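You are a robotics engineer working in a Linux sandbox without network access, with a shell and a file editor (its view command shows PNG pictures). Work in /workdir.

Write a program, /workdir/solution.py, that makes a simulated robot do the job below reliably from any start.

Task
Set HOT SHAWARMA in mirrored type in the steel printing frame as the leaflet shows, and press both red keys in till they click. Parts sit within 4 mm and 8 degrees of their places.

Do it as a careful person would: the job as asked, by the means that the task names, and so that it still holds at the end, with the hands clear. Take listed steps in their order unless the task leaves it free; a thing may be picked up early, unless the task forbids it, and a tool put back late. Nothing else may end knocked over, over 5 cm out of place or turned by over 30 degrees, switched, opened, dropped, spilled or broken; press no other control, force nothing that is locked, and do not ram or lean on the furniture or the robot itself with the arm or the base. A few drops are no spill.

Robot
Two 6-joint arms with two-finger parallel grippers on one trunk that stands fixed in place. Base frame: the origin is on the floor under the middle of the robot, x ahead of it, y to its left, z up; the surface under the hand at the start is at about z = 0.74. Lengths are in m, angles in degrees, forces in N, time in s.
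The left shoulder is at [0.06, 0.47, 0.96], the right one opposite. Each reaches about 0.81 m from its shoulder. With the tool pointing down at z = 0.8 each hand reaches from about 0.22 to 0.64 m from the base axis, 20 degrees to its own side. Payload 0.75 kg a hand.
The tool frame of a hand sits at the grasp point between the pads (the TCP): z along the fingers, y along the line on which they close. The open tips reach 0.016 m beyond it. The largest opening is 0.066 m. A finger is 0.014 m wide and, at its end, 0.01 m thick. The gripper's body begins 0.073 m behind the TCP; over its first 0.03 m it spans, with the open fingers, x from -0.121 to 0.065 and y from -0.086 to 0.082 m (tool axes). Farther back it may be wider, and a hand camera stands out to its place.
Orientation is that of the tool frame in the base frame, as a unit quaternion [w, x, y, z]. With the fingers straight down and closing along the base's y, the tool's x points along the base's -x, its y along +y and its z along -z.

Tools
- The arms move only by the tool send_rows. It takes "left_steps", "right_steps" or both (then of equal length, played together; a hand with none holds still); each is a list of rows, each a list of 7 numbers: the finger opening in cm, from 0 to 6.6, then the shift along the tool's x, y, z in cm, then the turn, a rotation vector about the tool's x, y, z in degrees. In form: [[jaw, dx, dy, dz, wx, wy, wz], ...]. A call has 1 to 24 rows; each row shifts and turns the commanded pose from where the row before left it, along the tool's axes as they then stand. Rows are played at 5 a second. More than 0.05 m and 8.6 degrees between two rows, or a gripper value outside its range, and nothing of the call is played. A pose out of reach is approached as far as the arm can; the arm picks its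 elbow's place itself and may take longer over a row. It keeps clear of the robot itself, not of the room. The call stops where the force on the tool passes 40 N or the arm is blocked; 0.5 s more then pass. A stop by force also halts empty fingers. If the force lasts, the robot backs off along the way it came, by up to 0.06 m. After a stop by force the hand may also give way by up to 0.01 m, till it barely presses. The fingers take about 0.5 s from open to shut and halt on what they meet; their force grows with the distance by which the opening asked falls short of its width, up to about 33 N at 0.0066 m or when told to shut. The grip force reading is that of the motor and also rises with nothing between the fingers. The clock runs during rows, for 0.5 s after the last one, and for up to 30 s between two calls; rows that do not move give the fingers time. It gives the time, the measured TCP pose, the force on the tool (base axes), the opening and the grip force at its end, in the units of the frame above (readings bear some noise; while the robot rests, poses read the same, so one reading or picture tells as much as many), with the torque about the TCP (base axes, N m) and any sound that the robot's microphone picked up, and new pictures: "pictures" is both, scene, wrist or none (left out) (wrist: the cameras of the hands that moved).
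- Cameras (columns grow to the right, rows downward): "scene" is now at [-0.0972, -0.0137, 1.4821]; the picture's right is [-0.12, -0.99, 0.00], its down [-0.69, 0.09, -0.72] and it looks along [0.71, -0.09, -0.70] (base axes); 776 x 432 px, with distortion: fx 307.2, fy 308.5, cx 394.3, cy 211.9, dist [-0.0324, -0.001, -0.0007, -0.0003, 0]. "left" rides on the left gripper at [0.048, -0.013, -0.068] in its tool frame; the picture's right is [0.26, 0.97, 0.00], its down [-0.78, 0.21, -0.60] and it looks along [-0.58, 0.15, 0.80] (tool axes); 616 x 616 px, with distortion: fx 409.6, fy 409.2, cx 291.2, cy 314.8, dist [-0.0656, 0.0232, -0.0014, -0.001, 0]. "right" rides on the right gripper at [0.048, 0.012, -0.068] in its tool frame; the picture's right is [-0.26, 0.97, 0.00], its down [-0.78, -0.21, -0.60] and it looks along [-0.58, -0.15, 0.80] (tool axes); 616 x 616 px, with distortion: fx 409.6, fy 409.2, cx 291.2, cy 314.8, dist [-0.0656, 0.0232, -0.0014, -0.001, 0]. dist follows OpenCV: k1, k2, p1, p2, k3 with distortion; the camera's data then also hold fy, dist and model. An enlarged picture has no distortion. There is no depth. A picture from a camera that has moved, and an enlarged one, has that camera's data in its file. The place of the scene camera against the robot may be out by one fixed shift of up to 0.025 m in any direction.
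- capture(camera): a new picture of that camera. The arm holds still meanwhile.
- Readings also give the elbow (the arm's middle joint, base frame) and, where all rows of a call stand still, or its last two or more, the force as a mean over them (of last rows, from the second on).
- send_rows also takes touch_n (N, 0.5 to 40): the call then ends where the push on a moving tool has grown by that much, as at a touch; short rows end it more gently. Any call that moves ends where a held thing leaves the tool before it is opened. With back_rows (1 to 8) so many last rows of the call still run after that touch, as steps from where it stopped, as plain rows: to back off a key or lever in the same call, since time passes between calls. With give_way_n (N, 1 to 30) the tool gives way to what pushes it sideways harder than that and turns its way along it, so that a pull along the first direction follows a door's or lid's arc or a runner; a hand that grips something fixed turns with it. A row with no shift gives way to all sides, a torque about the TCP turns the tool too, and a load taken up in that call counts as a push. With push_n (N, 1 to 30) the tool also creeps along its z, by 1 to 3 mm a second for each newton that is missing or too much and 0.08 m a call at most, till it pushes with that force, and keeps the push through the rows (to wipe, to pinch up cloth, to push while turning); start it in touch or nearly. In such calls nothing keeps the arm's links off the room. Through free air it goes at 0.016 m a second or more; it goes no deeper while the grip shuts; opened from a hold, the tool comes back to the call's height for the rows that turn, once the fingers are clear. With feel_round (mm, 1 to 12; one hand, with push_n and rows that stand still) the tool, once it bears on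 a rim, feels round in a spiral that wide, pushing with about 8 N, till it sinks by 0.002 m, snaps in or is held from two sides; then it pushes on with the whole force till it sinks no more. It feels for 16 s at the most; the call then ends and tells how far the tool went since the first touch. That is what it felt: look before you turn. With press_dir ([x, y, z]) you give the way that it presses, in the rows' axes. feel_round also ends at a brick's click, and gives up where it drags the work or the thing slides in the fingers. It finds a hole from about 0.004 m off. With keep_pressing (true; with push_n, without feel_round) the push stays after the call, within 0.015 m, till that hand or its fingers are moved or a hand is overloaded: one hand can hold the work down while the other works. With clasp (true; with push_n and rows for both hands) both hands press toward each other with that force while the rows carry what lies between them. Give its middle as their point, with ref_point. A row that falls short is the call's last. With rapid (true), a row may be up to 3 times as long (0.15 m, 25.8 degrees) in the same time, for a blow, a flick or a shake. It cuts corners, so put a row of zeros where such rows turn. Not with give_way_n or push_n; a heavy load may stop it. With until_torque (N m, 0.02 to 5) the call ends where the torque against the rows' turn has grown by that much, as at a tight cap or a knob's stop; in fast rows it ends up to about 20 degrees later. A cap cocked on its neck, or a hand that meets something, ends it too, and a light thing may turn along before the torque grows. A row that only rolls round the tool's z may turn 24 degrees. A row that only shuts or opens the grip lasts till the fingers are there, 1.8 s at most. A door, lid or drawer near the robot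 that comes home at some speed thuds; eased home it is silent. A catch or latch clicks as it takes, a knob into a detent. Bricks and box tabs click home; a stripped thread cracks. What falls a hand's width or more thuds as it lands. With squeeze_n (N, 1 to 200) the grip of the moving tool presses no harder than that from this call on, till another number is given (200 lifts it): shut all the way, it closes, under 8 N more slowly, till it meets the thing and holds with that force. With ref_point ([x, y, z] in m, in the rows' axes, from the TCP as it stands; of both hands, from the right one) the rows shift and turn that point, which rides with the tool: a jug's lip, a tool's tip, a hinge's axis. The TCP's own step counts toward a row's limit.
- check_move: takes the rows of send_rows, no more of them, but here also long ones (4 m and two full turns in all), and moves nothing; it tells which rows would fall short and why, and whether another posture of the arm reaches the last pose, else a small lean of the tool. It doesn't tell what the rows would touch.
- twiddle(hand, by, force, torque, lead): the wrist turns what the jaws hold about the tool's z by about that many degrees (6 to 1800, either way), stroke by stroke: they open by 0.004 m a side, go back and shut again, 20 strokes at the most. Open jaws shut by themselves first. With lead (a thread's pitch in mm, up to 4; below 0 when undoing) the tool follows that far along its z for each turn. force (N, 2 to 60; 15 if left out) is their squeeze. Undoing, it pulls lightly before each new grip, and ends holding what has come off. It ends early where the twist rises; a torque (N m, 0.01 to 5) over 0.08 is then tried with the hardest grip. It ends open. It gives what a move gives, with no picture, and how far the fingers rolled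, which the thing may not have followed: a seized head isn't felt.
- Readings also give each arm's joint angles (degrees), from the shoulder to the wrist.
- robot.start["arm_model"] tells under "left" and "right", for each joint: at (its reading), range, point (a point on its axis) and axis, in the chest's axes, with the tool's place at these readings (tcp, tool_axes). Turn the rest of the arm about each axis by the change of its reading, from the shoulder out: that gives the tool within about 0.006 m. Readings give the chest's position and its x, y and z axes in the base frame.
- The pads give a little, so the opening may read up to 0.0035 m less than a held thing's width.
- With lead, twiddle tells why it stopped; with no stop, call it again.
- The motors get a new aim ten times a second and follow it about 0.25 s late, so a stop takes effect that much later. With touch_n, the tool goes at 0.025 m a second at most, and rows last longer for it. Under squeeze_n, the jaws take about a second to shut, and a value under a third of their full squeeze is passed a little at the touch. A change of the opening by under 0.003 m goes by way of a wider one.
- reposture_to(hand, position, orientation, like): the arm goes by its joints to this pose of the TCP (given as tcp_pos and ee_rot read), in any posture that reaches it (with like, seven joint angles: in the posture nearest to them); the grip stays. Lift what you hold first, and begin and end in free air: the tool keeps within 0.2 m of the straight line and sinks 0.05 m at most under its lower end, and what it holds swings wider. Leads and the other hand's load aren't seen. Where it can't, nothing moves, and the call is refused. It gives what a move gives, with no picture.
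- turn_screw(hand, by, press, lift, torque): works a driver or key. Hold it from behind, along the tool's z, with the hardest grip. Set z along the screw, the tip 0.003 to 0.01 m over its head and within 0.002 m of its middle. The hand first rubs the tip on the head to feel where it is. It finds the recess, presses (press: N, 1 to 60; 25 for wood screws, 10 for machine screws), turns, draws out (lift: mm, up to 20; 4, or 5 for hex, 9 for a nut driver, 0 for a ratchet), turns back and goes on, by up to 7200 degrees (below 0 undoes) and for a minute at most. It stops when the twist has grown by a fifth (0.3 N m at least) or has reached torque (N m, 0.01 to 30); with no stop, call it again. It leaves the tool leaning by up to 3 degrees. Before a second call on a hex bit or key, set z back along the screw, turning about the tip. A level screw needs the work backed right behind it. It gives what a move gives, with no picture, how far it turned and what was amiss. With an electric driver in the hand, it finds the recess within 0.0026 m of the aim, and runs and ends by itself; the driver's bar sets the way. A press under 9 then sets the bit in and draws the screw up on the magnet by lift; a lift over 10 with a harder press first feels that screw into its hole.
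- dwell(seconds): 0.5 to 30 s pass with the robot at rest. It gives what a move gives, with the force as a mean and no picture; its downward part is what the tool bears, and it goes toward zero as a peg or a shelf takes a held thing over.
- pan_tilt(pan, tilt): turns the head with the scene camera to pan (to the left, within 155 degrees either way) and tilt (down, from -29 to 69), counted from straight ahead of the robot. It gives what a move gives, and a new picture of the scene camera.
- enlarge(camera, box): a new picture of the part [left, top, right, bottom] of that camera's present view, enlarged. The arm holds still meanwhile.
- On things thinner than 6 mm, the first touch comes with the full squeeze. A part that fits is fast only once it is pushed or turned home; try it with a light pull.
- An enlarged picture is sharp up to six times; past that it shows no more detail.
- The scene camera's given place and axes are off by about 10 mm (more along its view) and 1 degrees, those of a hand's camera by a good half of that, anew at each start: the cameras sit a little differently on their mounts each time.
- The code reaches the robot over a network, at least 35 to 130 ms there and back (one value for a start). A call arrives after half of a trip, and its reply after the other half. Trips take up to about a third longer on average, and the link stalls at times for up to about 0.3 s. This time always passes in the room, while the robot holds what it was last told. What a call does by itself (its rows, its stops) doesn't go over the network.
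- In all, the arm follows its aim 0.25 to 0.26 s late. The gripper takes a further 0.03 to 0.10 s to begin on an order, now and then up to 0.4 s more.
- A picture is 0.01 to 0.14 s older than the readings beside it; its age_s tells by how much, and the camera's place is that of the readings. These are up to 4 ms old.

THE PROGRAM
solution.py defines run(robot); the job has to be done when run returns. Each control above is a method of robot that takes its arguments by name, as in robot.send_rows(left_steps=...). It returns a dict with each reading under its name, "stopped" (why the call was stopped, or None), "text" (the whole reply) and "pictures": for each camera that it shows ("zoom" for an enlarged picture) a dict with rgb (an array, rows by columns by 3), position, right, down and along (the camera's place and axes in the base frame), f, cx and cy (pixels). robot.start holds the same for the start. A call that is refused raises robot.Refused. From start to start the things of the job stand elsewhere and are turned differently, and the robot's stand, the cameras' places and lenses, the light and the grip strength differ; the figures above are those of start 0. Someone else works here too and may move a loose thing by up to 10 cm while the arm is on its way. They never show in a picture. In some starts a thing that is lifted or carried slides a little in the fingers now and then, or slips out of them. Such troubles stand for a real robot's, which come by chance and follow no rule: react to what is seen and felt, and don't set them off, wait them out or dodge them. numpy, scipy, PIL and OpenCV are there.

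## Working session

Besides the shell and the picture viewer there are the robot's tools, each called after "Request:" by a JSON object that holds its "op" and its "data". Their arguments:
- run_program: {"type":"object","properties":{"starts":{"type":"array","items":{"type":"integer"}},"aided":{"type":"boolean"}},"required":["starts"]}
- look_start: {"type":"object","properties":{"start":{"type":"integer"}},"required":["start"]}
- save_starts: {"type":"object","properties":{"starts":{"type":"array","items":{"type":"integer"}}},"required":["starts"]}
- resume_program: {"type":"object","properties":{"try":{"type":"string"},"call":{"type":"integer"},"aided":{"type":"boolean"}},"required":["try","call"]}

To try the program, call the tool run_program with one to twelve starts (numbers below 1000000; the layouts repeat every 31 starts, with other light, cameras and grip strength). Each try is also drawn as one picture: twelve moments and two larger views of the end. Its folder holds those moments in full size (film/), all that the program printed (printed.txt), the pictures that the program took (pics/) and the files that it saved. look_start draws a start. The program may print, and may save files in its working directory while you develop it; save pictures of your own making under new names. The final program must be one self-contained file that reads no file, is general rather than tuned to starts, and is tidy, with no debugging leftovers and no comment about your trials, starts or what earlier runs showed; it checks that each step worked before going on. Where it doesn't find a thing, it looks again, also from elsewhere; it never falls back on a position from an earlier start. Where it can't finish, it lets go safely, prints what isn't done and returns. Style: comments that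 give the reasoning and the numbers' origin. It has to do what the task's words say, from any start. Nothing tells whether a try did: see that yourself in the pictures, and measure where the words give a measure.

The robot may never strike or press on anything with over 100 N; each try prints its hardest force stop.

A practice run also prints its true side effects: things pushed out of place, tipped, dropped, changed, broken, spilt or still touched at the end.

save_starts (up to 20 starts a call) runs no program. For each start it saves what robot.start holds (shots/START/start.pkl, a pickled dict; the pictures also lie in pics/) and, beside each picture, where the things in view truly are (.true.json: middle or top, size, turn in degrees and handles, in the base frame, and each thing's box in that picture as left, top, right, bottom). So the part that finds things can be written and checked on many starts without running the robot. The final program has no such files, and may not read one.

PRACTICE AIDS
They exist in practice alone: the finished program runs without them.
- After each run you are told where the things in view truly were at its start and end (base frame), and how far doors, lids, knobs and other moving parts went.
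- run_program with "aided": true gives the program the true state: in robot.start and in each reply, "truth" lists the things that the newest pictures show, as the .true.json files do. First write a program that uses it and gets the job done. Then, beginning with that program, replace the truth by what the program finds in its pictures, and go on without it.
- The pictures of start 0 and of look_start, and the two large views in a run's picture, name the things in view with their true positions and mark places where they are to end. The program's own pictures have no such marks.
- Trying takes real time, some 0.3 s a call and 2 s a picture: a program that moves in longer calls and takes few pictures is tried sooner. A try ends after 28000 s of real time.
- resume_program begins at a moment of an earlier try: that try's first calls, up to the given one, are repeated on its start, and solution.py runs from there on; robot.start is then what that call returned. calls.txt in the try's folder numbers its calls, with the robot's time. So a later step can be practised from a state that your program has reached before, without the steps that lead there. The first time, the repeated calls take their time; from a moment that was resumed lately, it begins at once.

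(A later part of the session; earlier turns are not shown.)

```bash
cd /workdir; cat src/a_geom.py src/b_model.py
```

```text
import collections
import functools
import itertools
import re

import cv2
import numpy as np
from scipy.ndimage import gaussian_filter1d, map_coordinates
from scipy.spatial.transform import Rotation

MM = 0.001
DEG = np.pi / 180
UP = np.array([0.0, 0.0, 1.0])


# ----------------------------------------------------------------------------
# Rigid motions. A pose is a 4x4 matrix; a twist is (shift, rotation vector).
# ----------------------------------------------------------------------------

def pose(rotation=None, position=(0, 0, 0)):
    T = np.eye(4)
    if rotation is not None:
        T[:3, :3] = rotation
    T[:3, 3] = position
    return T


def inv(T):
    return pose(T[:3, :3].T, -T[:3, :3].T @ T[:3, 3])


def apply(T, points):
    return np.asarray(points) @ T[:3, :3].T + T[:3, 3]


def turn(vector):
    return cv2.Rodrigues(np.array(vector, float))[0]


def turn_of(rotation):
    return Rotation.from_matrix(rotation).as_rotvec()


def from_twist(twist):
    return pose(turn(twist[3:]), twist[:3])


def twist_of(T):
    return np.r_[T[:3, 3], turn_of(T[:3, :3])]


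def shift(x=0.0, y=0.0, z=0.0):
    return pose(None, (x, y, z))


def spin(x=0.0, y=0.0, z=0.0):
    return pose(turn((x, y, z)))


def yaw_of(T):
    return np.arctan2(T[1, 0], T[0, 0])


def wrap(angle, period=2 * np.pi):
    return (angle + period / 2) % period - period / 2


def adjoint(T):
    """Carries a twist from T's own axes into those that T is given in."""
    R = T[:3, :3]
    return np.block([[R, np.cross(T[:3, 3], R, axisb=0, axisc=0)], [np.zeros((3, 3)), R]])


def spread(shifts, turns):
    """Covariance of a twist from its standard deviations in mm and degrees."""
    return np.diag(np.r_[np.ones(3) * shifts * MM, np.ones(3) * turns * DEG] ** 2)


def box_corners(low, high, count=2):
    """A box's corners, or a lattice of so many points each way."""
    return np.array(list(itertools.product(*np.linspace(low, high, count).T)))


# ----------------------------------------------------------------------------
# The parts, as measured in enlarged pictures. Each has its origin in the middle
# of its underside, x along the line of type and y towards the letter's head.
# ----------------------------------------------------------------------------

TABLE = 0.74
DEPTH = 30 * MM          # every block and key, across the line
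SHOULDER = 21 * MM       # height of the wooden body
FACE = 23 * MM           # height of the raised letter
FRAME_HALF = np.array([103.2, 53.2]) * MM
BED_HALF = np.array([89.2, 39.2]) * MM
RIM = 18 * MM
BED = 6 * MM
NOTCH_HALF = np.array([97.2, 8.6]) * MM
LINE_Y = 23.6 * MM       # half the bar, 0.6 mm of play, half a block
MARK_X, MARK_HALF = -96.3 * MM, np.array([4.0, 11.0]) * MM   # red marks at the key end


def both_sides(half):
    return half + [(-x, y) for x, y in half[::-1]]


def both_ends(half):
    return half + [(-x, -y) for x, y in half]


def spit_outline():
    """A 53 mm rod with seven slices of meat, 5 mm apart, that grow towards +x."""
    top = [(-26.3, 0.8)]
    for i in range(7):
        x, y = -13.75 + 5 * i, 4 + 4 * i / 3
        top += [(x - 1.65, 0.8), (x - 1.65, y), (x + 1.65, y), (x + 1.65, 0.8)]
    top.append((26.3, 0.8))
    return top + [(x, -y) for x, y in top[::-1]]


# Width in mm, then the outline of the mirrored letter and those of its holes.
# N and E are spare type: they are known only so as not to be taken for others.
TYPE = {
    "H": (18, both_sides([(4.4, 1.7), (4.4, 13), (7.8, 13), (7.8, -13), (4.4, -13), (4.4, -1.7)])),
    "O": (19, both_sides([(4.5, 13), (8.3, 9.2), (8.3, -9.2), (4.5, -13)]),
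          both_sides([(3.1, 9.6), (4.9, 7.8), (4.9, -7.8), (3.1, -9.6)])),
    "T": (15, both_sides([(6.3, 13), (6.3, 9.6), (1.7, 9.6), (1.7, -13)])),
    "S": (16, both_ends([(-6.8, 5.5), (-6.8, 9.1), (-2.9, 13), (2.9, 13), (6.8, 9.1), (6.8, 2.1),
                         (3, -1.7), (-1.5, -1.7), (-3.4, -3.6), (-3.4, -7.7), (-1.5, -9.6),
                         (1.5, -9.6), (3.4, -7.7), (3.4, -5.5)])),
    "A": (20, both_sides([(2.9, 13), (8.5, -13), (5.1, -13), (3.7, -6.8)]),
          [(0, 8.6), (2.9, -3.5), (-2.9, -3.5)]),
    "W": (27, both_sides([(1.8, 8.3), (5.1, -5.8), (8.4, 13), (12, 13), (7.4, -13), (3, -13), (0.1, -0.2)])),
    "R": (17, [(7.3, 13), (7.3, -13), (3.9, -13), (3.9, -1.8), (1, -1.8), (-3.5, -13), (-7.3, -13),
               (-3.1, -1.8), (-7.3, 2.1), (-7.3, 9.2), (-3.5, 13)],
          [(3.9, 9.6), (3.9, 1.6), (-2.1, 1.6), (-3.9, 3.4), (-3.9, 7.8), (-2.1, 9.6)]),
    "M": (24, both_sides([(0.1, -2.2), (6.2, 13), (10.8, 13), (10.8, -13), (7.4, -13), (7.4, 5.8), (1.6, -7.4)])),
    "N": (21, both_ends([(-9.3, 13), (-5.9, 13), (-5.9, -6.2), (5.6, 13), (9.3, 13)])),
    "E": (14, [(-5.8, 13), (5.8, 13), (5.8, 9.6), (-2.4, 9.6), (-2.4, 1.7), (4, 1.7), (4, -1.7),
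               (-2.4, -1.7), (-2.4, -9.6), (5.8, -9.6), (5.8, -13), (-5.8, -13)]),
    "spit": (55, spit_outline()),
}
SIZE = {name: np.array([spec[0] * MM, DEPTH, SHOULDER]) for name, spec in TYPE.items()}
SIZE.update(key=np.array([14, 30, 20]) * MM, bar=np.array([193, 16, 12]) * MM,
            frame=np.r_[2 * FRAME_HALF, RIM])
SAME_BOTH_WAYS = {"H", "O", "S", "N", "key", "bar"}


def corners(name, margin=0.0):
    w, d, h = SIZE[name]
    top = FACE if name in TYPE else h
    return box_corners((-w / 2 - margin, -d / 2 - margin, 0), (w / 2 + margin, d / 2 + margin, top + margin))


BARE, GREY, WOOD, RED, YELLOW = range(5)    # colours: of the table, of steel and ink, and of the parts


def boxes(name):
    """A part as boxes: lowest corner, highest corner and colour."""
    if name != "frame":
        return [(*corners(name)[[0, -1]], {"key": RED, "bar": YELLOW}.get(name, WOOD))]
    (x, y), (u, v), (a, b) = FRAME_HALF, BED_HALF, MARK_HALF
    steel = [((-x, -y, 0), (x, y, BED)), ((-x, -y, 0), (x, -v, RIM)), ((-x, v, 0), (x, y, RIM)),
             ((-x, -y, 0), (-u, y, RIM)), ((u, -y, 0), (x, y, RIM))]
    marks = [((MARK_X - a, line - b, RIM), (MARK_X + a, line + b, RIM + 0.2 * MM), RED) for line in (-LINE_Y, LINE_Y)]
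    return [(*box, GREY) for box in steel] + marks


class Edges:
    """Sample points on the edges that a part shows to a camera. Across each, in the
    direction `out`, one colour channel of the picture is expected to fall."""

    def __init__(self, gap, least=0):
        self.gap, self.least, self.rows = gap, least, []

    def add(self, a, b, out, channel):
        self.rows.append((*a, *b, *out, CHANNELS.index(channel), self.gap))

    def add_box(self, size, eye, outline, crease=None, bevel=0.0):
        """A box's outline against the background, and the creases round its top.
        Rounded edges show inside the sharp ones, by `bevel` on the slant."""
        half, middle = size / 2 - bevel / 2, size[2] / 2 * UP
        axes = np.eye(3)
        for i, j in ((0, 1), (0, 2), (1, 2)):
            for si, sj in itertools.product((-1, 1), repeat=2):
                ni, nj, along = si * axes[i], sj * axes[j], axes[3 - i - j] * half
                centre = middle + (ni + nj) * half
                seen_i, seen_j = (eye - centre) @ ni > 0, (eye - centre) @ nj > 0
                if seen_i != seen_j:
                    self.add(centre - along, centre + along, nj if seen_i else ni, outline)
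                elif seen_i and seen_j and nj[2] > 0 and crease:
                    self.add(centre - along, centre + along, ni, crease)

    def array(self):
        """A row for each sample: its place, the edge's direction, `out` and the channel."""
        rows = np.array(self.rows, float).reshape(-1, 11)
        run = rows[:, 3:6] - rows[:, :3]
        length = np.linalg.norm(run, axis=1)
        counts = np.int32(np.maximum(np.round(length / rows[:, 10]), self.least))
        i = np.repeat(np.arange(len(rows)), counts)
        share = (np.arange(len(i)) - (np.cumsum(counts) - counts)[i] + 1) / (counts[i] + 1)
        return np.c_[rows[i, :3] + share[:, None] * run[i], run[i] / length[i, None], rows[i, 6:10]]


@functools.cache
def letter_edges(name):
    edges = Edges(1.6 * MM)
    for k, outline in enumerate(TYPE[name][1:]):
        points = np.array(outline, float) * MM
        clockwise = cv2.contourArea(np.float32(outline), True) < 0
        for a, b in zip(points, np.roll(points, -1, axis=0)):
            into_ink = np.array([b[1] - a[1], a[0] - b[0], 0]) * (1 if clockwise == (k == 0) else -1)
            edges.add((*a, FACE), (*b, FACE), into_ink / np.linalg.norm(into_ink), "ink")
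    return edges.array()


def part_edges(name, eye, face=False):
    """Edges of a part seen from `eye` (in the part's axes). Of a block in its line only the `face` shows."""
    edges = Edges(4 * MM, 14) if name == "bar" else Edges(1.6 * MM)    # the bar's short ends count no less than its sides
    if name not in TYPE:
        edges.add_box(SIZE[name], eye, "red" if name == "key" else "yellow", bevel=(0.6 if name == "key" else 0.2) * MM)
    elif not face:
        edges.add_box(SIZE[name], eye, "wood", "bright")
    if name not in TYPE or eye[2] < FACE:
        return edges.array()
    # The letter's flanks are dark too, so a flank that faces the eye ends at its foot.
    letter = letter_edges(name).copy()
    letter[((eye - letter[:, :3]) * letter[:, 6:9]).sum(1) < 0, 2] = SHOULDER
    return np.vstack([edges.array(), letter])


def model(name, face=False):
    return lambda eye: part_edges(name, eye, face)


def frame_edges(eye):
    edges = Edges(3.5 * MM)
    bevel = 0.3 * MM    # the rounded edges show this far inside the sharp ones
    outer, inner = FRAME_HALF - bevel, BED_HALF + bevel
    for i, s in itertools.product((0, 1), (-1, 1)):
        out, along, top = s * np.eye(3)[i], np.eye(3)[1 - i], RIM * UP
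        # The walls mirror the table darkly, and make an edge where enough of them is in view.
        middle, half = out * outer[i] + top, along * outer[1 - i]
        edges.add(middle - half, middle + half, out, "bright" if eye @ out - outer[i] > 0.12 * eye[2] else "steel")
        if inner[i] - eye @ out > 0.12 * eye[2]:
            middle, notch = out * inner[i] + top, along * (NOTCH_HALF[1] + bevel) * (i == 0)
            for t in (-1, 1):
                edges.add(middle + t * notch, middle + t * along * inner[1 - i], -out, "bright")
    edges.gap = 2 * MM
    ring = np.array([(1, 1), (1, -1), (-1, -1), (-1, 1), (1, 1)])
    for y in (-LINE_Y, LINE_Y):
        for p, q in zip(ring, ring[1:]):
            edges.add((*(p * MARK_HALF + (MARK_X, y)), RIM), (*(q * MARK_HALF + (MARK_X, y)), RIM),
                      (*(p + q) / 2, 0), "red")
    return edges.array()


def forme_edges(parts, eye):
    """Edges of the frame with these parts (name, pose) in it: what they leave in sight of it, and their faces."""
    edges, faces = frame_edges(eye), []
    for name, T in parts:
        points, near = apply(inv(T), edges[:, :3]), apply(inv(T), eye)
        entries = (corners(name, 1 * MM)[[0, -1], None] - points) / (near - points + 1e-9)
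        edges = edges[np.maximum(entries.min(0).max(1), 0) > entries.max(0).min(1)]
        if name in TYPE and near[2] - FACE > 0.7 * np.hypot(*near[:2]):    # seen flatly, a letter is all flanks
            face = part_edges(name, near, face=True)[::4]
            face = face[np.abs(face[:, 3]) > 0.5] if name == "spit" else face    # one slice looks like the next
            faces.append(np.c_[apply(T, face[:, :3]), face[:, 3:6] @ T[:3, :3].T, face[:, 6:9] @ T[:3, :3].T, face[:, 9]])
    return np.vstack([edges, *faces])


# Felt against a wall, a finger ends in a square block, 14 mm wide and 9.5 mm thick,
# 16 mm beyond the TCP. To the camera it tapers, to an edge 4.4 mm nearer the camera's side.
TIP = np.array([-0.5, 0, 16]) * MM
PAD_HALF, PAD_THICK = 7.2 * MM, 9.5 * MM


def finger_outline(side, opening, back):
    """A finger's outline as the hand's camera sees it, to `back` behind the tip (tool's axes)."""
    tip = TIP + np.array([(9.4, 1.2, 0), (9.4, -0.25, 0), (-0.6, -0.25, 0)]) * MM
    points = np.vstack([tip[0] + back * np.array([0.24, 0.32, -1]), tip, tip[2] + back * np.array([-0.3, 0.073, -1])])
    return (points + (0, opening / 2, 0)) * (1, side, 1)


def finger_edges(opening):
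    edges = Edges(1.2 * MM)
    for side in (-1, 1):
        a, b, c, d, e = finger_outline(side, opening, 20 * MM)
        for p, q, inward in ((a, b, (-1, -side, -0.5)), (c, d, (0, side, -1)), (d, e, (1, side, 0))):
            edges.add(p, q, inward, "bright")
    return edges.array()
```

```bash
cd /workdir; cat src/c_view.py src/d_search.py
```

```text
# ----------------------------------------------------------------------------
# Pictures
# ----------------------------------------------------------------------------

# Logarithms of colour ratios change little with shade. Ink and the bar are told by brightness too,
# as wood and yellow go white when overexposed. Beside each channel is the least fall per pixel
# that counts as an edge, some three times the grain.
CHANNELS = ["wood", "ink", "red", "yellow", "steel", "bright"]
MIX = np.array([[1, -0.5, -0.5], [1.5, 0, -1], [1, -1, 0], [1, 0.3, -0.6], [0.5, -1, 0.5], [0.33, 0.33, 0.33]])
LEAST_FALL = np.array([0.035, 0.04, 0.06, 0.04, 0.012, 0.04])


class View:
    """One picture, its lens, and where its camera stood (`T`, in the world)."""

    def __init__(self, picture):
        self.rgb = picture["rgb"]
        self.size = np.array(self.rgb.shape[1::-1])
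        self.f = np.array([picture["f"], picture.get("fy", picture["f"])])
        self.centre = np.array([picture["cx"], picture["cy"]])
        self.dist = np.array(picture.get("dist", np.zeros(5)))
        axes = np.array([picture["right"], picture["down"], picture["along"]]).T
        self.T = self.given = pose(Rotation.from_matrix(axes).as_matrix(), picture["position"])
        self.hidden = np.zeros(self.rgb.shape[:2], np.uint8)
        r, g, b = cv2.split(np.log(self.smooth()))
        # The table is the greenest large thing in view, and serves as the white balance.
        green = (g - r - np.abs(g - b - 0.2) / 2)[::4, ::4]
        low, high = np.percentile(green, (75, 95))
        self.balance = np.array([np.median(c[::4, ::4][(green >= low) & (green <= high)]) for c in (r, g, b)])
        r, g, b = (c - level for c, level in zip((r, g, b), self.balance))
        # Against it, (red/green, green/blue) is about (0.2, -0.15) for grey things,
        # (0.45, 0.2) for wood, (1.1, 0) for red and (0.3, 0.5 or more) for yellow.
        rg, gb = r - g, g - b
        self.glare = self.rgb[..., 0] > 235    # at the top of the camera's range, where colours fade
        self.table = (rg - 0.4 * gb < 0.14) & (rg < 0.16) & (np.abs(gb) < 0.2) & (rg > -0.2) & ~self.glare
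        self.red = (rg > 0.65) & (gb < 0.3) & (gb > -0.35)
        self.yellow = (gb > 0.3 + 0.9 * np.maximum(rg - 0.25, 0)) & (rg < 0.55) & (rg > 0.05)
        self.wood = (rg + gb > 0.35) & ~self.red & ~self.yellow
        self.white = (np.abs(rg - 0.2) < 0.15) & (np.abs(gb + 0.1) < 0.2) & (g > 0.35)

    @functools.lru_cache(2)
    def smooth(self):
        """The offset of 12 grey levels keeps the grain of dark places from blowing up in the logarithm."""
        return cv2.GaussianBlur(np.float32(self.rgb), (0, 0), 0.7) + 12

    def light(self, blur):
        """Brightness in red and green, where wood and ink differ most."""
        return cv2.GaussianBlur(self.smooth() @ np.float32((1, 0.5, 0) / np.exp(self.balance)), (0, 0), blur)

    def project(self, points):
        """Pixels of points given in the camera's axes."""
        p = points[..., :2] / np.maximum(points[..., 2:], 1e-3)
        x, y = p[..., 0], p[..., 1]
        r2 = np.minimum(x * x + y * y, 2.5)    # the lens formula folds back far outside the picture
        k1, k2, p1, p2 = self.dist[:4]
        k = 1 + k1 * r2 + k2 * r2 * r2
        return self.centre + self.f * np.stack([x * k + 2 * p1 * x * y + p2 * (r2 + 2 * x * x),
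                                                y * k + 2 * p2 * x * y + p1 * (r2 + 2 * y * y)], -1)

    def pixels(self, points):
        return self.project(apply(inv(self.T), points))

    def inside(self, pixels, border=3):
        return np.all((pixels >= border) & (pixels <= self.size - 1 - border), -1)

    def cover(self, mask, points, border=3):
        """Paints the convex body with these corners (camera's axes) into the mask."""
        hull = cv2.convexHull(np.int32(np.clip(self.project(points), -5000, 5000)))
        cv2.fillConvexPoly(mask, hull, 1)
        if border:
            cv2.polylines(mask, [hull], True, 1, 2 * border)
        return mask

    def plan(self, image, grid, z, outside=0.0):
        """The image as it would look from straight above, for things at height z."""
        pixels = np.float32(self.pixels(grid.points(z)))
        return cv2.remap(np.float32(image), pixels[..., 0], pixels[..., 1], cv2.INTER_LINEAR,
                         borderValue=(outside,) * 3)


class Grid:
    """A patch of the table in cells; columns run along x and rows along y."""

    def __init__(self, low, high, cell):
        self.low, self.cell = np.array(low[:2], float), cell
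        self.xs, self.ys = (np.arange(low[i], high[i], cell) for i in (0, 1))

    def points(self, z):
        x, y = np.meshgrid(self.xs, self.ys)
        return np.stack([x, y, np.full_like(x, z)], -1)

    def cells(self, points):
        return (np.asarray(points)[..., :2] - self.low) / self.cell


def seek_edges(view, T, edges, reach, hidden):
    """Looks up to `reach` pixels to either side of each edge sample for the steepest fall.
    Gives the points in view, the normals, the pixels found and whether each is a true edge."""
    at = view.project(apply(T, edges[:, :3]))
    ok = view.inside(at) & (apply(T, edges[:, :3])[:, 2] > 0.015)
    ok[ok] = hidden[np.int32(at[ok, 1]), np.int32(at[ok, 0])] == 0
    edges, at = edges[ok], at[ok]
    along, out = (view.project(apply(T, edges[:, :3] + 1e-4 * edges[:, k:k + 3])) - at for k in (3, 6))
    normal = along[:, ::-1] * (-1, 1) / (np.linalg.norm(along, axis=1, keepdims=True) + 1e-12)
    normal *= np.where((normal * out).sum(1) < 0, -1, 1)[:, None]
    steps = np.arange(-reach - 1, reach + 1.01, 0.5)
    line = at[:, None] + normal[:, None] * steps[:, None]
    channel = np.int32(edges[:, 9])
    colours = np.stack([map_coordinates(view.smooth()[..., c], (line[..., 1], line[..., 0]), order=1, mode="nearest")
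                        for c in range(3)], -1)
    profile = (np.log(colours) * MIX[channel][:, None]).sum(-1)
    fall = profile[:, :-2] - profile[:, 2:]
    cell = np.int32(np.clip(line[:, 1:-1], 0, view.size - 1))
    fall[hidden[cell[..., 1], cell[..., 0]] > 0] = 0
    # Of two like edges the nearer is the likelier one.
    rows = np.arange(len(at))
    best = (fall * (1 - 0.5 * (steps[1:-1] / (reach + 1)) ** 2)).argmax(1)
    sharp = fall[rows, best] > LEAST_FALL[channel]
    # Logarithms shift an edge towards its dark side, so its place is taken from the plain
    # colours: the middle of their change within 1.5 pixels.
    near = np.clip(best[:, None] + np.arange(-3, 4), 0, fall.shape[1] - 1)
    change = (colours[:, :-2] - colours[:, 2:])[rows[:, None], near]
    change = (change * change[:, 3:4]).sum(-1)
    change = np.maximum(change - 0.5 * change.max(1, keepdims=True), 0) + 1e-9
    offset = (steps[near + 1] * change).sum(1) / change.sum(1)
    return edges[:, :3], normal, at + normal * offset[:, None], sharp


class Fit:
    """A model laid over a picture. T is its pose in the camera's axes; `free` is the pose that
    the picture alone favours, and `weight` the inverse covariance of a twist of that;
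    `share` of the `count` edge samples in view lie on an edge."""

    def __init__(self, view, edges_from, T, prior, reach, hidden=None, flaw=0.15 * MM):
        hidden = view.hidden if hidden is None else hidden
        first, stiffness = T, np.linalg.inv(prior)
        reaches = [reach * 0.6 ** k for k in range(12) if reach * 0.6 ** k > 3]
        for reach in reaches[:1] + reaches + [3, 3]:
            edges = edges_from(inv(T)[:3, 3])
            points, normal, found, sharp = seek_edges(view, T, edges, reach, hidden)
            self.count = len(points)
            if sharp.sum() < 8:
                self.weight, pull, self.share = np.zeros((6, 6)), np.zeros(6), 0.0
                break
            for _ in range(3):
                seen = apply(T, points)
                at = view.project(seen)
                miss = ((found - at) * normal).sum(1)
                slope = np.stack([((view.project(apply(T, points + 1e-5 * axis)) - at) * normal).sum(1)
                                  for axis in np.eye(3)], 1) / 1e-5
                J = np.c_[slope, np.cross(points, slope)]
                noise = np.hypot(0.4, flaw * view.f[0] / seen[:, 2])
                scale = np.maximum(noise, reach / 4)
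                # Neighbouring samples err alike, so together they count as some 40 at the most.
                w = sharp / (1 + (miss / scale) ** 2) ** 2 / scale ** 2 * min(1.0, 40 / sharp.sum())
                self.weight = J.T @ (J * w[:, None])
                step = np.linalg.solve(self.weight + stiffness, J.T @ (w * miss) - stiffness @ twist_of(inv(first) @ T))
                T = T @ from_twist(step)
                pull = J.T @ (w * miss) - self.weight @ step
            self.share = np.mean(sharp & (np.abs(miss) < 1.8 * noise))
        self.T = T
        self.free = T @ from_twist(np.linalg.solve(self.weight + np.linalg.inv(spread(30, 30)), pull))
        # However many edges agree, model and lens leave a doubt, most of all in the distance.
        ray = np.r_[inv(T)[:3, 3], 0, 0, 0]
        floor = spread(0.1, 0.12) + np.outer(ray, ray) * 0.005 ** 2
        self.weight = self.weight @ np.linalg.inv(np.eye(6) + floor @ self.weight)

    def good(self, share=0.5):
        return self.share >= share and self.share * self.count >= 20


def fit_part(view, name, T, prior, reach):
    return Fit(view, model(name), T, prior, reach)


def fit_near(view, edges_from, starts, doubt, enough=0.8):
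    """Fits a model that is expected at the first of these poses, or else at one of the others, give or
    take `doubt`. The pose found includes what is left of the camera's error at this posture,
    which is just what the next short move has to allow for."""
    best = None
    for T in starts:
        seen = inv(view.T) @ T
        carry = adjoint(inv(seen))
        reach = np.clip(1.2 * np.sqrt(doubt[0, 0]) * view.f[0] / max(seen[2, 3], 0.1), 4, 16)
        fit = Fit(view, edges_from, seen, doubt + carry @ spread(1, 0.3) @ carry.T, reach)
        if best is None or fit.good(best.share + 0.1):    # a pose further off has to match clearly better
            best = fit
        if best.good(enough):
            break
    return view.T @ best.T, best


def around(T, step):
    return [T @ shift(x * step, y * step) for x, y in itertools.product((0, 1, -1), repeat=2)]

# ----------------------------------------------------------------------------
# Searching a picture for parts
# ----------------------------------------------------------------------------

FIELD = np.array([(0.19, -0.46), (0.74, 0.40)])    # the part of the table that the hands can work on
FACE_CELL = 1.4 * MM    # fine enough for strokes 3.4 mm wide


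class Thing:
    """A part as last seen: its name, its pose in the world and how well it matched."""

    def __init__(self, name, T, score=1.0):
        self.name, self.T, self.score = name, T, score

    @property
    def at(self):
        return self.T[:3, 3]

    @property
    def middle(self):
        return apply(self.T, SIZE[self.name][2] / 2 * UP)


def on_table(x, y, yaw):
    return shift(x, y, TABLE) @ spin(z=yaw)


def stencil(layers, yaw, cell, radius):
    """Outlines (in m) with their values, turned by yaw, as a small square image."""
    n, fine = int(np.ceil(radius / cell)), 4
    image = np.zeros(((2 * n + 1) * fine,) * 2, np.float32)
    for outline, value in layers:
        cells = (np.array(outline) @ turn(yaw * UP)[:2, :2].T / cell + n + 0.5) * fine - 0.5
        cv2.fillPoly(image, [np.int32(np.round(cells * 16))], value, shift=4)
    return cv2.resize(image, (2 * n + 1,) * 2, interpolation=cv2.INTER_AREA)


def rectangle(half, centre=(0, 0)):
    return np.array([(1, 1), (1, -1), (-1, -1), (-1, 1)]) * half + centre


@functools.cache
def face_stencils(name):
    """The brightness of a block's face and the patch it covers, a column for every 7.5 degrees."""
    half = SIZE[name][:2] / 2
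    layers = [(rectangle(2 * half), 0.35), (rectangle(half), 1.0)]
    layers += [(np.array(outline) * MM, float(k > 0)) for k, outline in enumerate(TYPE[name][1:])]
    yaws = np.arange(0, 180 if name in SAME_BOTH_WAYS else 360, 7.5) * DEG
    radius = np.hypot(*half) + 2 * MM
    masks = np.array([stencil([(rectangle(half + 2 * MM), 1.0)], yaw, FACE_CELL, radius).ravel() for yaw in yaws]).T
    faces = np.array([cv2.GaussianBlur(stencil(layers, yaw, FACE_CELL, radius), (0, 0), 0.6).ravel() for yaw in yaws]).T
    faces = masks * (faces - (faces * masks).sum(0) / masks.sum(0))
    return yaws, faces / np.linalg.norm(faces, axis=0), masks


def correlate(image, kernel):
    return cv2.filter2D(image, -1, kernel, borderType=cv2.BORDER_CONSTANT)


def settle_on_table(view, name, T, slack):
    """Lays a part's edges over a rough find. `slack` allows for the camera's own tilt and height."""
    seen = inv(view.T) @ T
    reach = np.clip(2.5 * MM * view.f[0] / seen[2, 3], 3, 14)
    fit = fit_part(view, name, seen, spread([3, 3, 0], [0, 0, 6]) + slack, reach)
    return Thing(name, view.T @ fit.T, fit.share if fit.good(0) else 0.0)


def find_type(view, low, high, slack):
    """All letter and picture blocks that stand face up between two corners of the table."""
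    grid = Grid(np.subtract(low[:2], 0.035), np.add(high[:2], 0.035), FACE_CELL)
    blur = 0.4 * grid.cell * view.f[0] / max(view.T[2, 3] - TABLE, 0.05)
    light = view.plan(view.light(blur), grid, TABLE + SHOULDER + MM, 1.5)
    woody = cv2.blur(view.plan(view.wood & (view.hidden == 0), grid, TABLE + SHOULDER), (15, 15)) > 0.25
    pad = 25
    rows, cols = np.nonzero(woody[pad:-pad, pad:-pad]) + np.array([[pad], [pad]])
    scores, yaws = np.zeros((2, len(TYPE), *light.shape), np.float32)
    for k, name in enumerate(TYPE):
        turns, faces, masks = face_stencils(name)
        side, area = round(len(faces) ** 0.5), masks.sum(0)
        windows = np.lib.stride_tricks.sliding_window_view(light, (side, side))
        for i in range(0, len(rows), 500):
            r, c = rows[i:i + 500], cols[i:i + 500]
            patches = windows[r - side // 2, c - side // 2].reshape(len(r), -1)
            variance = (patches * patches) @ masks - (patches @ masks) ** 2 / area
            match = patches @ faces / np.sqrt(np.maximum(variance, 0) + 0.01 * area)
            scores[k, r, c], yaws[k, r, c] = match.max(1), turns[match.argmax(1)]
    best = scores.max(0)
    found = []
    for row, col in np.argwhere((best > 0.5) & (best == cv2.dilate(best, np.ones((15, 15))))):
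        for k, name in enumerate(TYPE):
            score = scores[k, row - 3:row + 4, col - 3:col + 4]
            if score.max() > best[row, col] - 0.1:
                i, j = np.add(np.unravel_index(score.argmax(), score.shape), (row - 3, col - 3))
                thing = settle_on_table(view, name, on_table(grid.xs[j], grid.ys[i], yaws[k, i, j]), slack)
                if thing.score > 0.4:
                    thing.score = (thing.score + score.max()) / 2
                    found.append(thing)
    return without_doubles(found)


def without_doubles(things):
    """Two things cannot stand in one place: the better match stays."""
    kept = []
    for thing in sorted(things, key=lambda t: -t.score):
        if not any(overlap(thing, other) for other in kept):
            kept.append(thing)
    return kept


def overlap(a, b):
    def within(one, other):
        return np.all(np.abs((one.middle - other.middle) @ other.T[:3, :3]) < SIZE[other.name] / 2 + 3 * MM)
    return "frame" not in (a.name, b.name) and (within(a, b) or within(b, a))


def blobs(view, mask, low, high, z):
    """Each patch of the mask between two corners of the table, as seen from above at height z."""
    grid = Grid(low, high, 1 * MM)
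    plan = np.uint8(view.plan(mask & (view.hidden == 0), grid, z) > 0.5)
    plan = cv2.morphologyEx(plan, cv2.MORPH_OPEN, np.ones((3, 3)))
    for contour in cv2.findContours(plan, cv2.RETR_EXTERNAL, cv2.CHAIN_APPROX_NONE)[0]:
        yield np.float32(contour[:, 0] * grid.cell + grid.low)


def match_outline(view, name, outline, z):
    """The pose in which a box best casts this outline on the plane at height z, and their overlap."""
    def middle(polygon):
        m = cv2.moments(np.float32(polygon / MM))
        return np.array([m["m10"], m["m01"]]) / max(m["m00"], 1e-6) * MM

    eye, hull = view.T[:3, 3], cv2.convexHull(outline)[:, 0]
    area, centre = cv2.contourArea(outline / MM), middle(hull)
    best = (0.0, None)
    for yaw in np.arange(0, 180, 2 if name == "bar" else 6) * DEG:
        T = on_table(*centre, yaw)
        rays = apply(T, corners(name)) - eye
        cast = cv2.convexHull(np.float32((eye + rays * (z - eye[2]) / rays[:, 2:])[:, :2]))[:, 0]
        move = centre - middle(cast)
        common = cv2.intersectConvexConvex(np.float32((cast + move) / MM), np.float32(hull / MM))[0]
        hull_area = cv2.contourArea(hull / MM)
        score = common / (cv2.contourArea(cast / MM) + hull_area - common) * area / hull_area
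        if score > best[0]:
            best = (score, shift(*move) @ T)
    return best


def find_plain(view, name, low, high, slack):
    """Keys or the bar, by their colour and outline."""
    z = TABLE + SIZE[name][2] / 2
    top = SIZE[name][0] * SIZE[name][1] / MM ** 2
    found = []
    for outline in blobs(view, view.red if name == "key" else view.yellow, low, high, z):
        if 0.6 * top < cv2.contourArea(outline / MM) < 5 * top:
            score, T = match_outline(view, name, outline, z)
            if score > 0.65:
                thing = settle_on_table(view, name, T, slack)
                if thing.score > 0.5:
                    thing.score = (thing.score + score) / 2
                    found.append(thing)
    return found


def find_parts(view, slack):
    """Everything that stands upright on the table in this picture, and is wholly in it."""
    return find_type(view, *FIELD, slack) + find_plain(view, "key", *FIELD, slack) + find_plain(view, "bar", *FIELD, slack)


def find_frame(view, low, high):
    """A rough pose of the frame: a rectangle that is not table, ringed by table, red at one end."""
    grid = Grid(low, high, 3 * MM)
    visible = view.hidden == 0
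    solid = view.plan(cv2.blur(np.float32((0.5 - view.table) * visible), (3, 3)), grid, TABLE + 0.7 * RIM)
    red = view.plan(cv2.blur(np.float32(view.red & visible), (3, 3)), grid, TABLE + RIM)
    body = [(rectangle(FRAME_HALF + 14 * MM), -1.0), (rectangle(FRAME_HALF), 1.0), (rectangle(BED_HALF), 0.2)]
    marks = [(rectangle(MARK_HALF + 2 * MM, (MARK_X, y)), 1.0) for y in (-LINE_Y, LINE_Y)]
    best = (0.0, None)
    for yaw in np.arange(0, 360, 4) * DEG:
        kernels = [stencil(layers, yaw, grid.cell, 0.14) for layers in (body, marks)]
        shape, marked = (correlate(image, k / np.abs(k).sum()) for image, k in zip((solid, red), kernels))
        score = 2 * shape + np.minimum(marked, 0.4)
        row, col = np.unravel_index(score.argmax(), score.shape)
        if score[row, col] > best[0]:
            best = (score[row, col], on_table(grid.xs[col], grid.ys[row], yaw))
    return Thing("frame", best[1], best[0]) if best[0] > 0.6 else None
```

```bash
cd /workdir; cat src/e_arm.py src/f_calibrate.py
```

```text
# ----------------------------------------------------------------------------
# An arm: where it truly is, and how to bring it somewhere in spite of its soft joints
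# ----------------------------------------------------------------------------

DOWN = np.diag([-1.0, 1.0, -1.0])    # the tool's axes with the fingers down, at heading 0
WRIST = 0.2                          # from the wrist's centre to the TCP
WIDEST = 66 * MM


class Trouble(Exception):
    """A step did not work out, and the robot has to look again before it goes on."""


def hand_pose(position, heading, lean=(0, 0, 0)):
    return pose(turn(lean) @ turn(heading * UP) @ DOWN, position)


def lean_of(T):
    return np.cross(-UP, T[:3, 2]) / np.sinc(np.arccos(np.clip(-T[2, 2], -1, 1)) / np.pi)


def heading_of(T):
    return yaw_of(turn(-lean_of(T)) @ T[:3, :3] @ DOWN)


class Chain:
    """The six joints of an arm, as the robot describes them."""

    def __init__(self, model, chest):
        self.joints = [i for i, axis in enumerate(model["axis"]) if any(axis)]
        self.rest, self.range = (np.array(model[key])[self.joints] * DEG for key in ("at", "range"))
        self.points = apply(chest, np.array(model["point"])[self.joints])
        self.axes = np.array([chest[:3, :3] @ model["axis"][i] / np.linalg.norm(model["axis"][i]) for i in self.joints])
        self.tool = chest @ pose(Rotation.from_matrix(np.transpose(model["tool_axes"])).as_matrix(), model["tcp"])
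        self.shoulder = self.points[1]
        upper = self.points[2] - self.shoulder
        self.lengths = np.linalg.norm([upper, self.to_wrist(self.tool) - upper], axis=1)
        self.lowest = np.arcsin(upper[2] / self.lengths[0]) - (self.range[1, 1] - self.rest[1])    # slope of the upper arm

    def forward(self, q):
        """The tool's pose, its Jacobian, and gravity's torque on each joint."""
        T, axes, points = np.eye(4), np.zeros((6, 3)), np.zeros((6, 3))
        for j, angle in enumerate(q - self.rest):
            axes[j], points[j] = T[:3, :3] @ self.axes[j], apply(T, self.points[j])
            R = turn(self.axes[j] * angle)
            T = T @ pose(R, self.points[j] - R @ self.points[j])
        T = T @ self.tool
        # Upper arm, forearm and hand are taken as 9 N each, at their middles.
        middles = (points[[1, 2, 4]] + (points[2], points[4], T[:3, 3])) / 2
        levers = (middles - points[:, None]) * (np.array([1, 2, 5]) >= np.arange(6)[:, None])[..., None]
        torque = (axes * np.cross(levers.sum(1), -9 * UP)).sum(1)
        return T, np.c_[np.cross(axes, T[:3, 3] - points), axes].T, torque

    def to_wrist(self, T):
        return T[:3, 3] - WRIST * T[:3, 2] - self.shoulder

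    def margins(self, T):
        """How much further the shoulder could lower the arm (that, not its length, limits its reach),
        and how much steeper than the forearm the hand points; in line with it the wrist would spin."""
        wrist, (upper, fore) = self.to_wrist(T), self.lengths
        stretch = np.linalg.norm(wrist)
        cosine = (upper ** 2 + stretch ** 2 - fore ** 2) / (2 * upper * stretch)
        if cosine > 0.99:
            return -np.inf, np.inf
        slope = np.arcsin(wrist[2] / stretch) + np.arccos(cosine)
        out = np.array([wrist[0], wrist[1], 0]) / np.hypot(*wrist[:2])
        forearm = (wrist - upper * (np.cos(slope) * out + np.sin(slope) * UP)) / fore
        return slope - self.lowest, np.arcsin(forearm[2] * (out @ T[:3, 2]) - (out @ forearm) * T[2, 2])

    def bearing(self, T):
        """The direction in which the arm points, and the hand's heading against that."""
        x, y, _ = self.to_wrist(T)
        return np.array([np.arctan2(y, x), wrap(heading_of(T) - np.arctan2(y, x))])

    def inverse(self, T, q=None):
        if q is None:
            q = self.rest.copy()
            q[[0, 5]] += (self.bearing(T) - self.bearing(self.tool)) * np.sign(self.axes[[0, 5], 2])
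        for _ in range(15):
            F, J, _ = self.forward(q)
            miss = np.r_[T[:3, 3] - F[:3, 3], turn_of(T[:3, :3] @ F[:3, :3].T)]
            if np.abs(miss).max() < 1e-6:
                break
            q = q + np.clip(np.linalg.solve(J.T @ J + 1e-6 * np.eye(6), J.T @ miss), -0.4, 0.4)
        return q

    def way(self, start, goal, pace):
        """Poses from start to goal, a row apart. The hand turns the way that its wrist can."""
        headings = [self.bearing(T).sum() for T in (start, goal)]
        ends = np.array([np.r_[T[:3, 3], h, lean_of(T)] for T, h in zip((start, goal), headings)])
        change = ends[1] - ends[0]
        count = int(max(np.linalg.norm(change[:3]) / pace, np.linalg.norm(change[3:]) / (7 * DEG))) + 1
        return [hand_pose(p[:3], p[3], p[4:]) for p in np.linspace(*ends, count + 1)[1:]]


class Arm:
    # The unknown errors, by their likely size: the joints' zeros, their bending per N m,
    # the place of the stand, and the camera's seat on the hand (most along its view).
    DOUBT = np.r_[np.array([1.5, 1.5, 1.5, 3, 3, 3]) * DEG, np.array([0.01, 0.1, 0.15, 0.6, 0.6, 0.01]) * DEG,
                  np.array([6, 6, 3]) * MM, np.array([0.4, 0.4, 0.4]) * DEG,
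                  np.array([6, 6, 12]) * MM, np.array([0.6, 0.6, 0.6]) * DEG]
    # Measured lag of each joint behind its aim: droop per N m, and friction, which grows with the load.
    DROOP = 0.12 * DEG
    FRICTION = np.array([0.22, 0.17, 0.15, 0.12, 0.08, 0.22]) * DEG
    FRICTION_PER_NM = np.array([0, 0.066, 0.08, 0, 0, 0]) * DEG
    LEVERS = np.array([0.5, 0.5, 0.35, 0.2, 0.2, 0.05])    # from each joint to the work, roughly

    def __init__(self, robot, side):
        start = robot.start
        self.robot, self.side = robot, side
        self.chain = Chain(start["arm_model"][side], pose(np.transpose(start["chest axes"]), start["chest position"]))
        self.errors = np.zeros(len(self.DOUBT))
        self.lead = np.zeros(6)    # how far each joint's aim is ahead of it, droop aside
        self.opening = WIDEST
        self.clicks = 0
        self.note(start)
        self.seat = inv(self.chain.forward(self.q)[0]) @ View(start["pictures"][side]).given

    def note(self, reply):
        """Takes in a reply. The joint readings are rounded, so the tool's pose is used to refine them."""
        w, x, y, z = reply[self.side + "_ee_rot"]
        q = np.array(reply[self.side + "_joint angles"])[self.chain.joints] * DEG
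        T, J, _ = self.chain.forward(q)
        miss = np.r_[reply[self.side + "_tcp_pos"] - T[:3, 3], turn_of(Rotation.from_quat((x, y, z, w)).as_matrix() @ T[:3, :3].T)]
        weighted = J.T @ np.linalg.inv(spread(0.1, 0.07))
        self.q = q + np.linalg.solve(weighted @ J + np.eye(6) / (0.035 * DEG) ** 2, weighted @ miss)
        self.width, self.force = reply[self.side + "_width"], np.array(reply[self.side + "_ft_force"])

    def true(self, q, errors=None):
        """The tool's true pose at these joint readings."""
        errors = self.errors if errors is None else errors
        bent = q + errors[:6] + errors[6:12] * self.chain.forward(q)[2]
        return shift(*self.chain.shoulder) @ from_twist(errors[12:18]) @ shift(*-self.chain.shoulder) @ self.chain.forward(bent)[0]

    @property
    def tool(self):
        return self.true(self.q)

    def mount(self, errors=None):
        """The camera's pose in the tool's axes."""
        return self.seat @ from_twist((self.errors if errors is None else errors)[18:])

    def camera(self, view, errors=None):
        return self.true(view.q, errors) @ self.mount(errors)

    def joints_for(self, T, q=None):
        """The joint readings at which the tool is truly at T."""
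        q = self.q if q is None else q
        for _ in range(3):
            q = self.chain.inverse(self.chain.forward(q)[0] @ inv(self.true(q)) @ T, q)
        return q

    def look(self):
        view = View(self.robot.capture(camera=self.side)["pictures"][self.side])
        view.owner, view.q = self, self.chain.inverse(view.given @ inv(self.seat), self.q)
        view.T = self.camera(view)
        self.hide_fingers(view, inv(self.mount()))
        return view

    def hide_fingers(self, view, tool):
        view.hidden[:] = 0
        for side in (-1, 1):
            knuckle = (box_corners((0, 2, -62), (24, 20, -39)) * MM + (0, self.width / 2, 0)) * (1, side, 1)
            view.cover(view.hidden, apply(tool, finger_outline(side, self.width, 0.07)), 4)
            view.cover(view.hidden, apply(tool, knuckle), 4)

    def send(self, rows, **options):
        reply = self.robot.send_rows(**{self.side + "_steps": np.array(rows).tolist()}, **options)
        self.note(reply)
        log("STOP", reply["stopped"], self.force, len(rows), self.opening / MM) if reply["stopped"] else 0
        self.clicks += bool(re.search("heard:.*(snap|click)", reply["text"]))
        return reply

    def friction(self, q):
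        return self.FRICTION + self.FRICTION_PER_NM * np.abs(self.chain.forward(q)[2])

    def aim(self, q, lead):
        """The commanded pose that holds the joints at q."""
        return self.chain.forward(q + lead - self.DROOP * self.chain.forward(q)[2])[0]

    def follow(self, poses, touching=False, rest=0, **options):
        """Takes the tool through true poses. Each joint's aim leads it by its friction, the way
        it has to turn; without that a small move would leave some joints stuck and swing the
        hand sideways. In free air a joint that falls short is aimed anew from where it is;
        when `touching`, the shortfall is the push on the work, and is kept in mind."""
        while True:
            q, lead = self.q, np.clip(self.lead, -self.friction(self.q), self.friction(self.q))
            aim, rows, sent = self.aim(self.q, self.lead), [], 0
            for T in poses:
                goal = self.joints_for(T, q)
                ahead = np.where(np.abs(goal - q) * self.LEVERS > 0.25 * MM, np.sign(goal - q) * self.friction(goal), lead)
                step = twist_of(inv(aim) @ self.aim(goal, ahead))
                parts = int(max(np.linalg.norm(step[:3]) / 0.049, np.linalg.norm(step[3:]) / (8.5 * DEG))) + 1
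                if len(rows) + parts + rest > 24 and rows:
                    break
                rows += [np.r_[self.opening * 100, turn(-step[3:] * k / parts) @ step[:3] * 100 / parts, step[3:] / DEG / parts]
                         for k in range(parts)]
                q, lead, aim, sent = goal, ahead, self.aim(goal, ahead), sent + 1
            poses, before = poses[sent:], self.q
            reply = self.send(rows + [np.r_[self.opening * 100, np.zeros(6)]] * (0 if poses else rest), **options)
            self.lead = lead + q - self.q
            if reply["stopped"]:
                self.lead = self.DROOP * self.chain.forward(self.q)[2]    # the aim is now the measured pose
                raise Trouble(reply["stopped"])
            if not touching:
                dragged = (self.q - before) * np.sign(lead) > 0.08 * DEG
                self.lead = np.clip(np.where(dragged, lead, self.lead), -self.friction(q), self.friction(q))
            if not poses:
                return reply

    def go(self, *goals, pace=0.04, **options):
        poses = [self.tool]
        for goal in goals:
            if np.abs(goal - poses[-1]).max() > 1e-6:
                poses += self.chain.way(poses[-1], goal, pace)
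        return self.follow(poses[1:] or poses, **options)

    def grip(self, opening, **options):
        self.opening = opening
        return self.send([[opening * 100, 0, 0, 0, 0, 0, 0]], **options)

    def miss(self, goal, point=TIP):
        return apply(self.tool, point) - apply(goal, point)


class Head:
    """The scene camera. Its errors are a twist: up to 25 mm of shift, 10 mm more, and a degree."""
    DOUBT = np.r_[np.array([15, 15, 20]) * MM, np.array([0.8, 0.8, 0.8]) * DEG]

    def __init__(self, robot):
        self.robot, self.errors = robot, np.zeros(6)
        # At this tilt the whole table lies in the middle of the picture.
        self.whole = View(robot.pan_tilt(pan=0, tilt=52)["pictures"]["scene"])

    def camera(self, view, errors=None):
        return view.given @ from_twist(self.errors if errors is None else errors)

    def look(self, low, high):
        """An enlarged picture of the table between two corners."""
        self.whole.T = self.camera(self.whole)
        pixels = np.clip(self.whole.pixels(box_corners((*low, TABLE), (*high, TABLE + FACE))), 0, self.whole.size - 1)
        box = [int(v) for v in (*pixels.min(0), *pixels.max(0))]
        view = View(self.robot.enlarge(camera="scene", box=box)["pictures"]["zoom"])
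        view.owner, view.T = self, self.camera(view)
        return view


# ----------------------------------------------------------------------------
# Calibration. The readings are off by degrees and the slots leave 0.6 mm, so the
# errors of both arms and of the scene camera are worked out from pictures of the parts.
# ----------------------------------------------------------------------------

def adjust(views):
    """Least squares over all sightings for the cameras' errors and the things' places on the table.
    view.sightings maps a thing, or None for the hand's own fingers, to its Fit."""
    owners = list(dict.fromkeys(view.owner for view in views))
    things = list(dict.fromkeys(thing for view in views for thing in view.sightings if thing))
    flat = np.eye(6)[:, [0, 1, 5]]
    # Each picture may be off by itself too, by what the model of the arm leaves out.
    doubts = ([owner.DOUBT for owner in owners] + [np.array([0.05, 0.05, 0.3])] * len(things)
              + [np.sqrt(np.diag(spread(0.25, 0.05)))] * len(views))
    ends = np.cumsum([len(d) for d in doubts])
    part = {key: slice(end - len(d), end) for key, d, end in zip(owners + things + views, doubts, ends)}
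    prior, x = np.concatenate(doubts) ** -2, np.zeros(ends[-1])
    for owner in owners:
        x[part[owner]] = owner.errors
    starts = {thing: thing.T for thing in things}
    for tolerance in (1e4, 1e3, 100, 20, 10):
        H, g = np.diag(prior), -prior * x
        for view in views:
            owner = view.owner
            T = owner.camera(view)
            slope = np.array([twist_of(inv(T) @ owner.camera(view, owner.errors + 1e-5 * e))
                              for e in np.eye(len(owner.errors))]).T / 1e-5
            view.T = T @ from_twist(x[part[view]])
            for thing, fit in view.sightings.items():
                seen = inv(view.T) @ thing.T if thing else inv(owner.mount())
                J = np.zeros((6, len(x)))
                if thing:
                    J[:, part[thing]], J[:, part[view]] = flat, -adjoint(inv(seen))
                    J[:, part[owner]] = J[:, part[view]] @ slope
                else:
                    J[:, part[owner]][:, -6:] = -adjoint(inv(seen))
                miss = twist_of(inv(seen) @ fit.free)
                # A wrong fit, or a thing that has been moved, loses its say step by step.
                fit.misfit = miss @ fit.weight @ miss
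                weighted = J.T @ fit.weight / (1 + fit.misfit / tolerance)
                H, g = H + weighted @ J, g + weighted @ miss
        x += np.linalg.solve(H, g)
        for owner in owners:
            owner.errors = x[part[owner]].copy()
        for thing in things:
            thing.T = starts[thing] @ from_twist(flat @ x[part[thing]])


def fit_fingers(arm, view):
    """The tool's pose in the camera's axes: first the shift that puts the most contrast
    across the fingers' outline, then the fit."""
    edges, tool = finger_edges(arm.width), inv(arm.mount())
    light = np.log(view.light(3))
    moves = np.array(list(itertools.product(range(-16, 17), range(-16, 17), range(-26, 27, 2)))) * MM
    contrast = 0
    for edge, side in itertools.product(edges[::4], (-1, 1)):
        point = apply(tool, edge[:3] + side * 1.5 * MM * edge[6:9])
        pixels = np.int32(np.clip(view.project(point + moves), 0, view.size - 1))
        contrast = contrast - side * light[pixels[:, 1], pixels[:, 0]]
    return Fit(view, lambda eye: edges, shift(*moves[contrast.argmax()]) @ tool, spread(3, 0.5), 10, 0 * view.hidden)


def facing_like(name, T, other):
    """T, turned round if the part looks the same both ways and that brings it nearer the other pose."""
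    return T @ spin(z=np.pi) if name in SAME_BOTH_WAYS and T[:3, 0] @ other[:3, 0] < 0 else T


def sight(view, things, slip):
    """Fits every thing that should be in the picture, if it is within `slip` of its place."""
    sightings = {}
    for thing in things:
        seen = inv(view.T) @ thing.T
        near = view.owner.__class__ is Head or 0.04 < seen[2, 3] < 0.3
        if near and view.inside(view.project(apply(seen, corners(thing.name)))).sum() >= (2 if thing.name == "bar" else 6):
            fit = fit_part(view, thing.name, seen, spread(slip / MM, 2), np.clip(slip * view.f[0] / seen[2, 3], 4, 16))
            if fit.good(0.65):
                sightings[thing] = fit
    return sightings


def add_hand_view(views, view, things):
    """Brings one more picture of a hand's camera into the calibration."""
    fingers = fit_fingers(view.owner, view)
    own = {None: fingers} if fingers.good(0.75) else {}
    if own:
        view.owner.hide_fingers(view, fingers.T)
    # The letters are told apart by their faces, so they are recognised however far off the readings are.
    view.sightings = dict(own)
    for found in find_type(view, view.T[:2, 3] - 0.2, view.T[:2, 3] + 0.2, spread([0, 0, 10], [4, 4, 0])):
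        known = min(things, key=lambda t: np.linalg.norm(t.at - found.at) + (t.name != found.name))
        T = facing_like(found.name, found.T, known.T)
        if (known.name == found.name and found.score > 0.65 and np.linalg.norm(known.at - found.at) < 0.07
                and abs(wrap(yaw_of(T) - yaw_of(known.T))) < 15 * DEG):
            view.sightings[known] = fit_part(view, known.name, inv(view.T) @ T, spread(3, 3), 4)
    views.append(view)
    adjust(views)
    view.sightings = {**own, **view.sightings, **sight(view, things, 3 * MM)}
    adjust(views)
```

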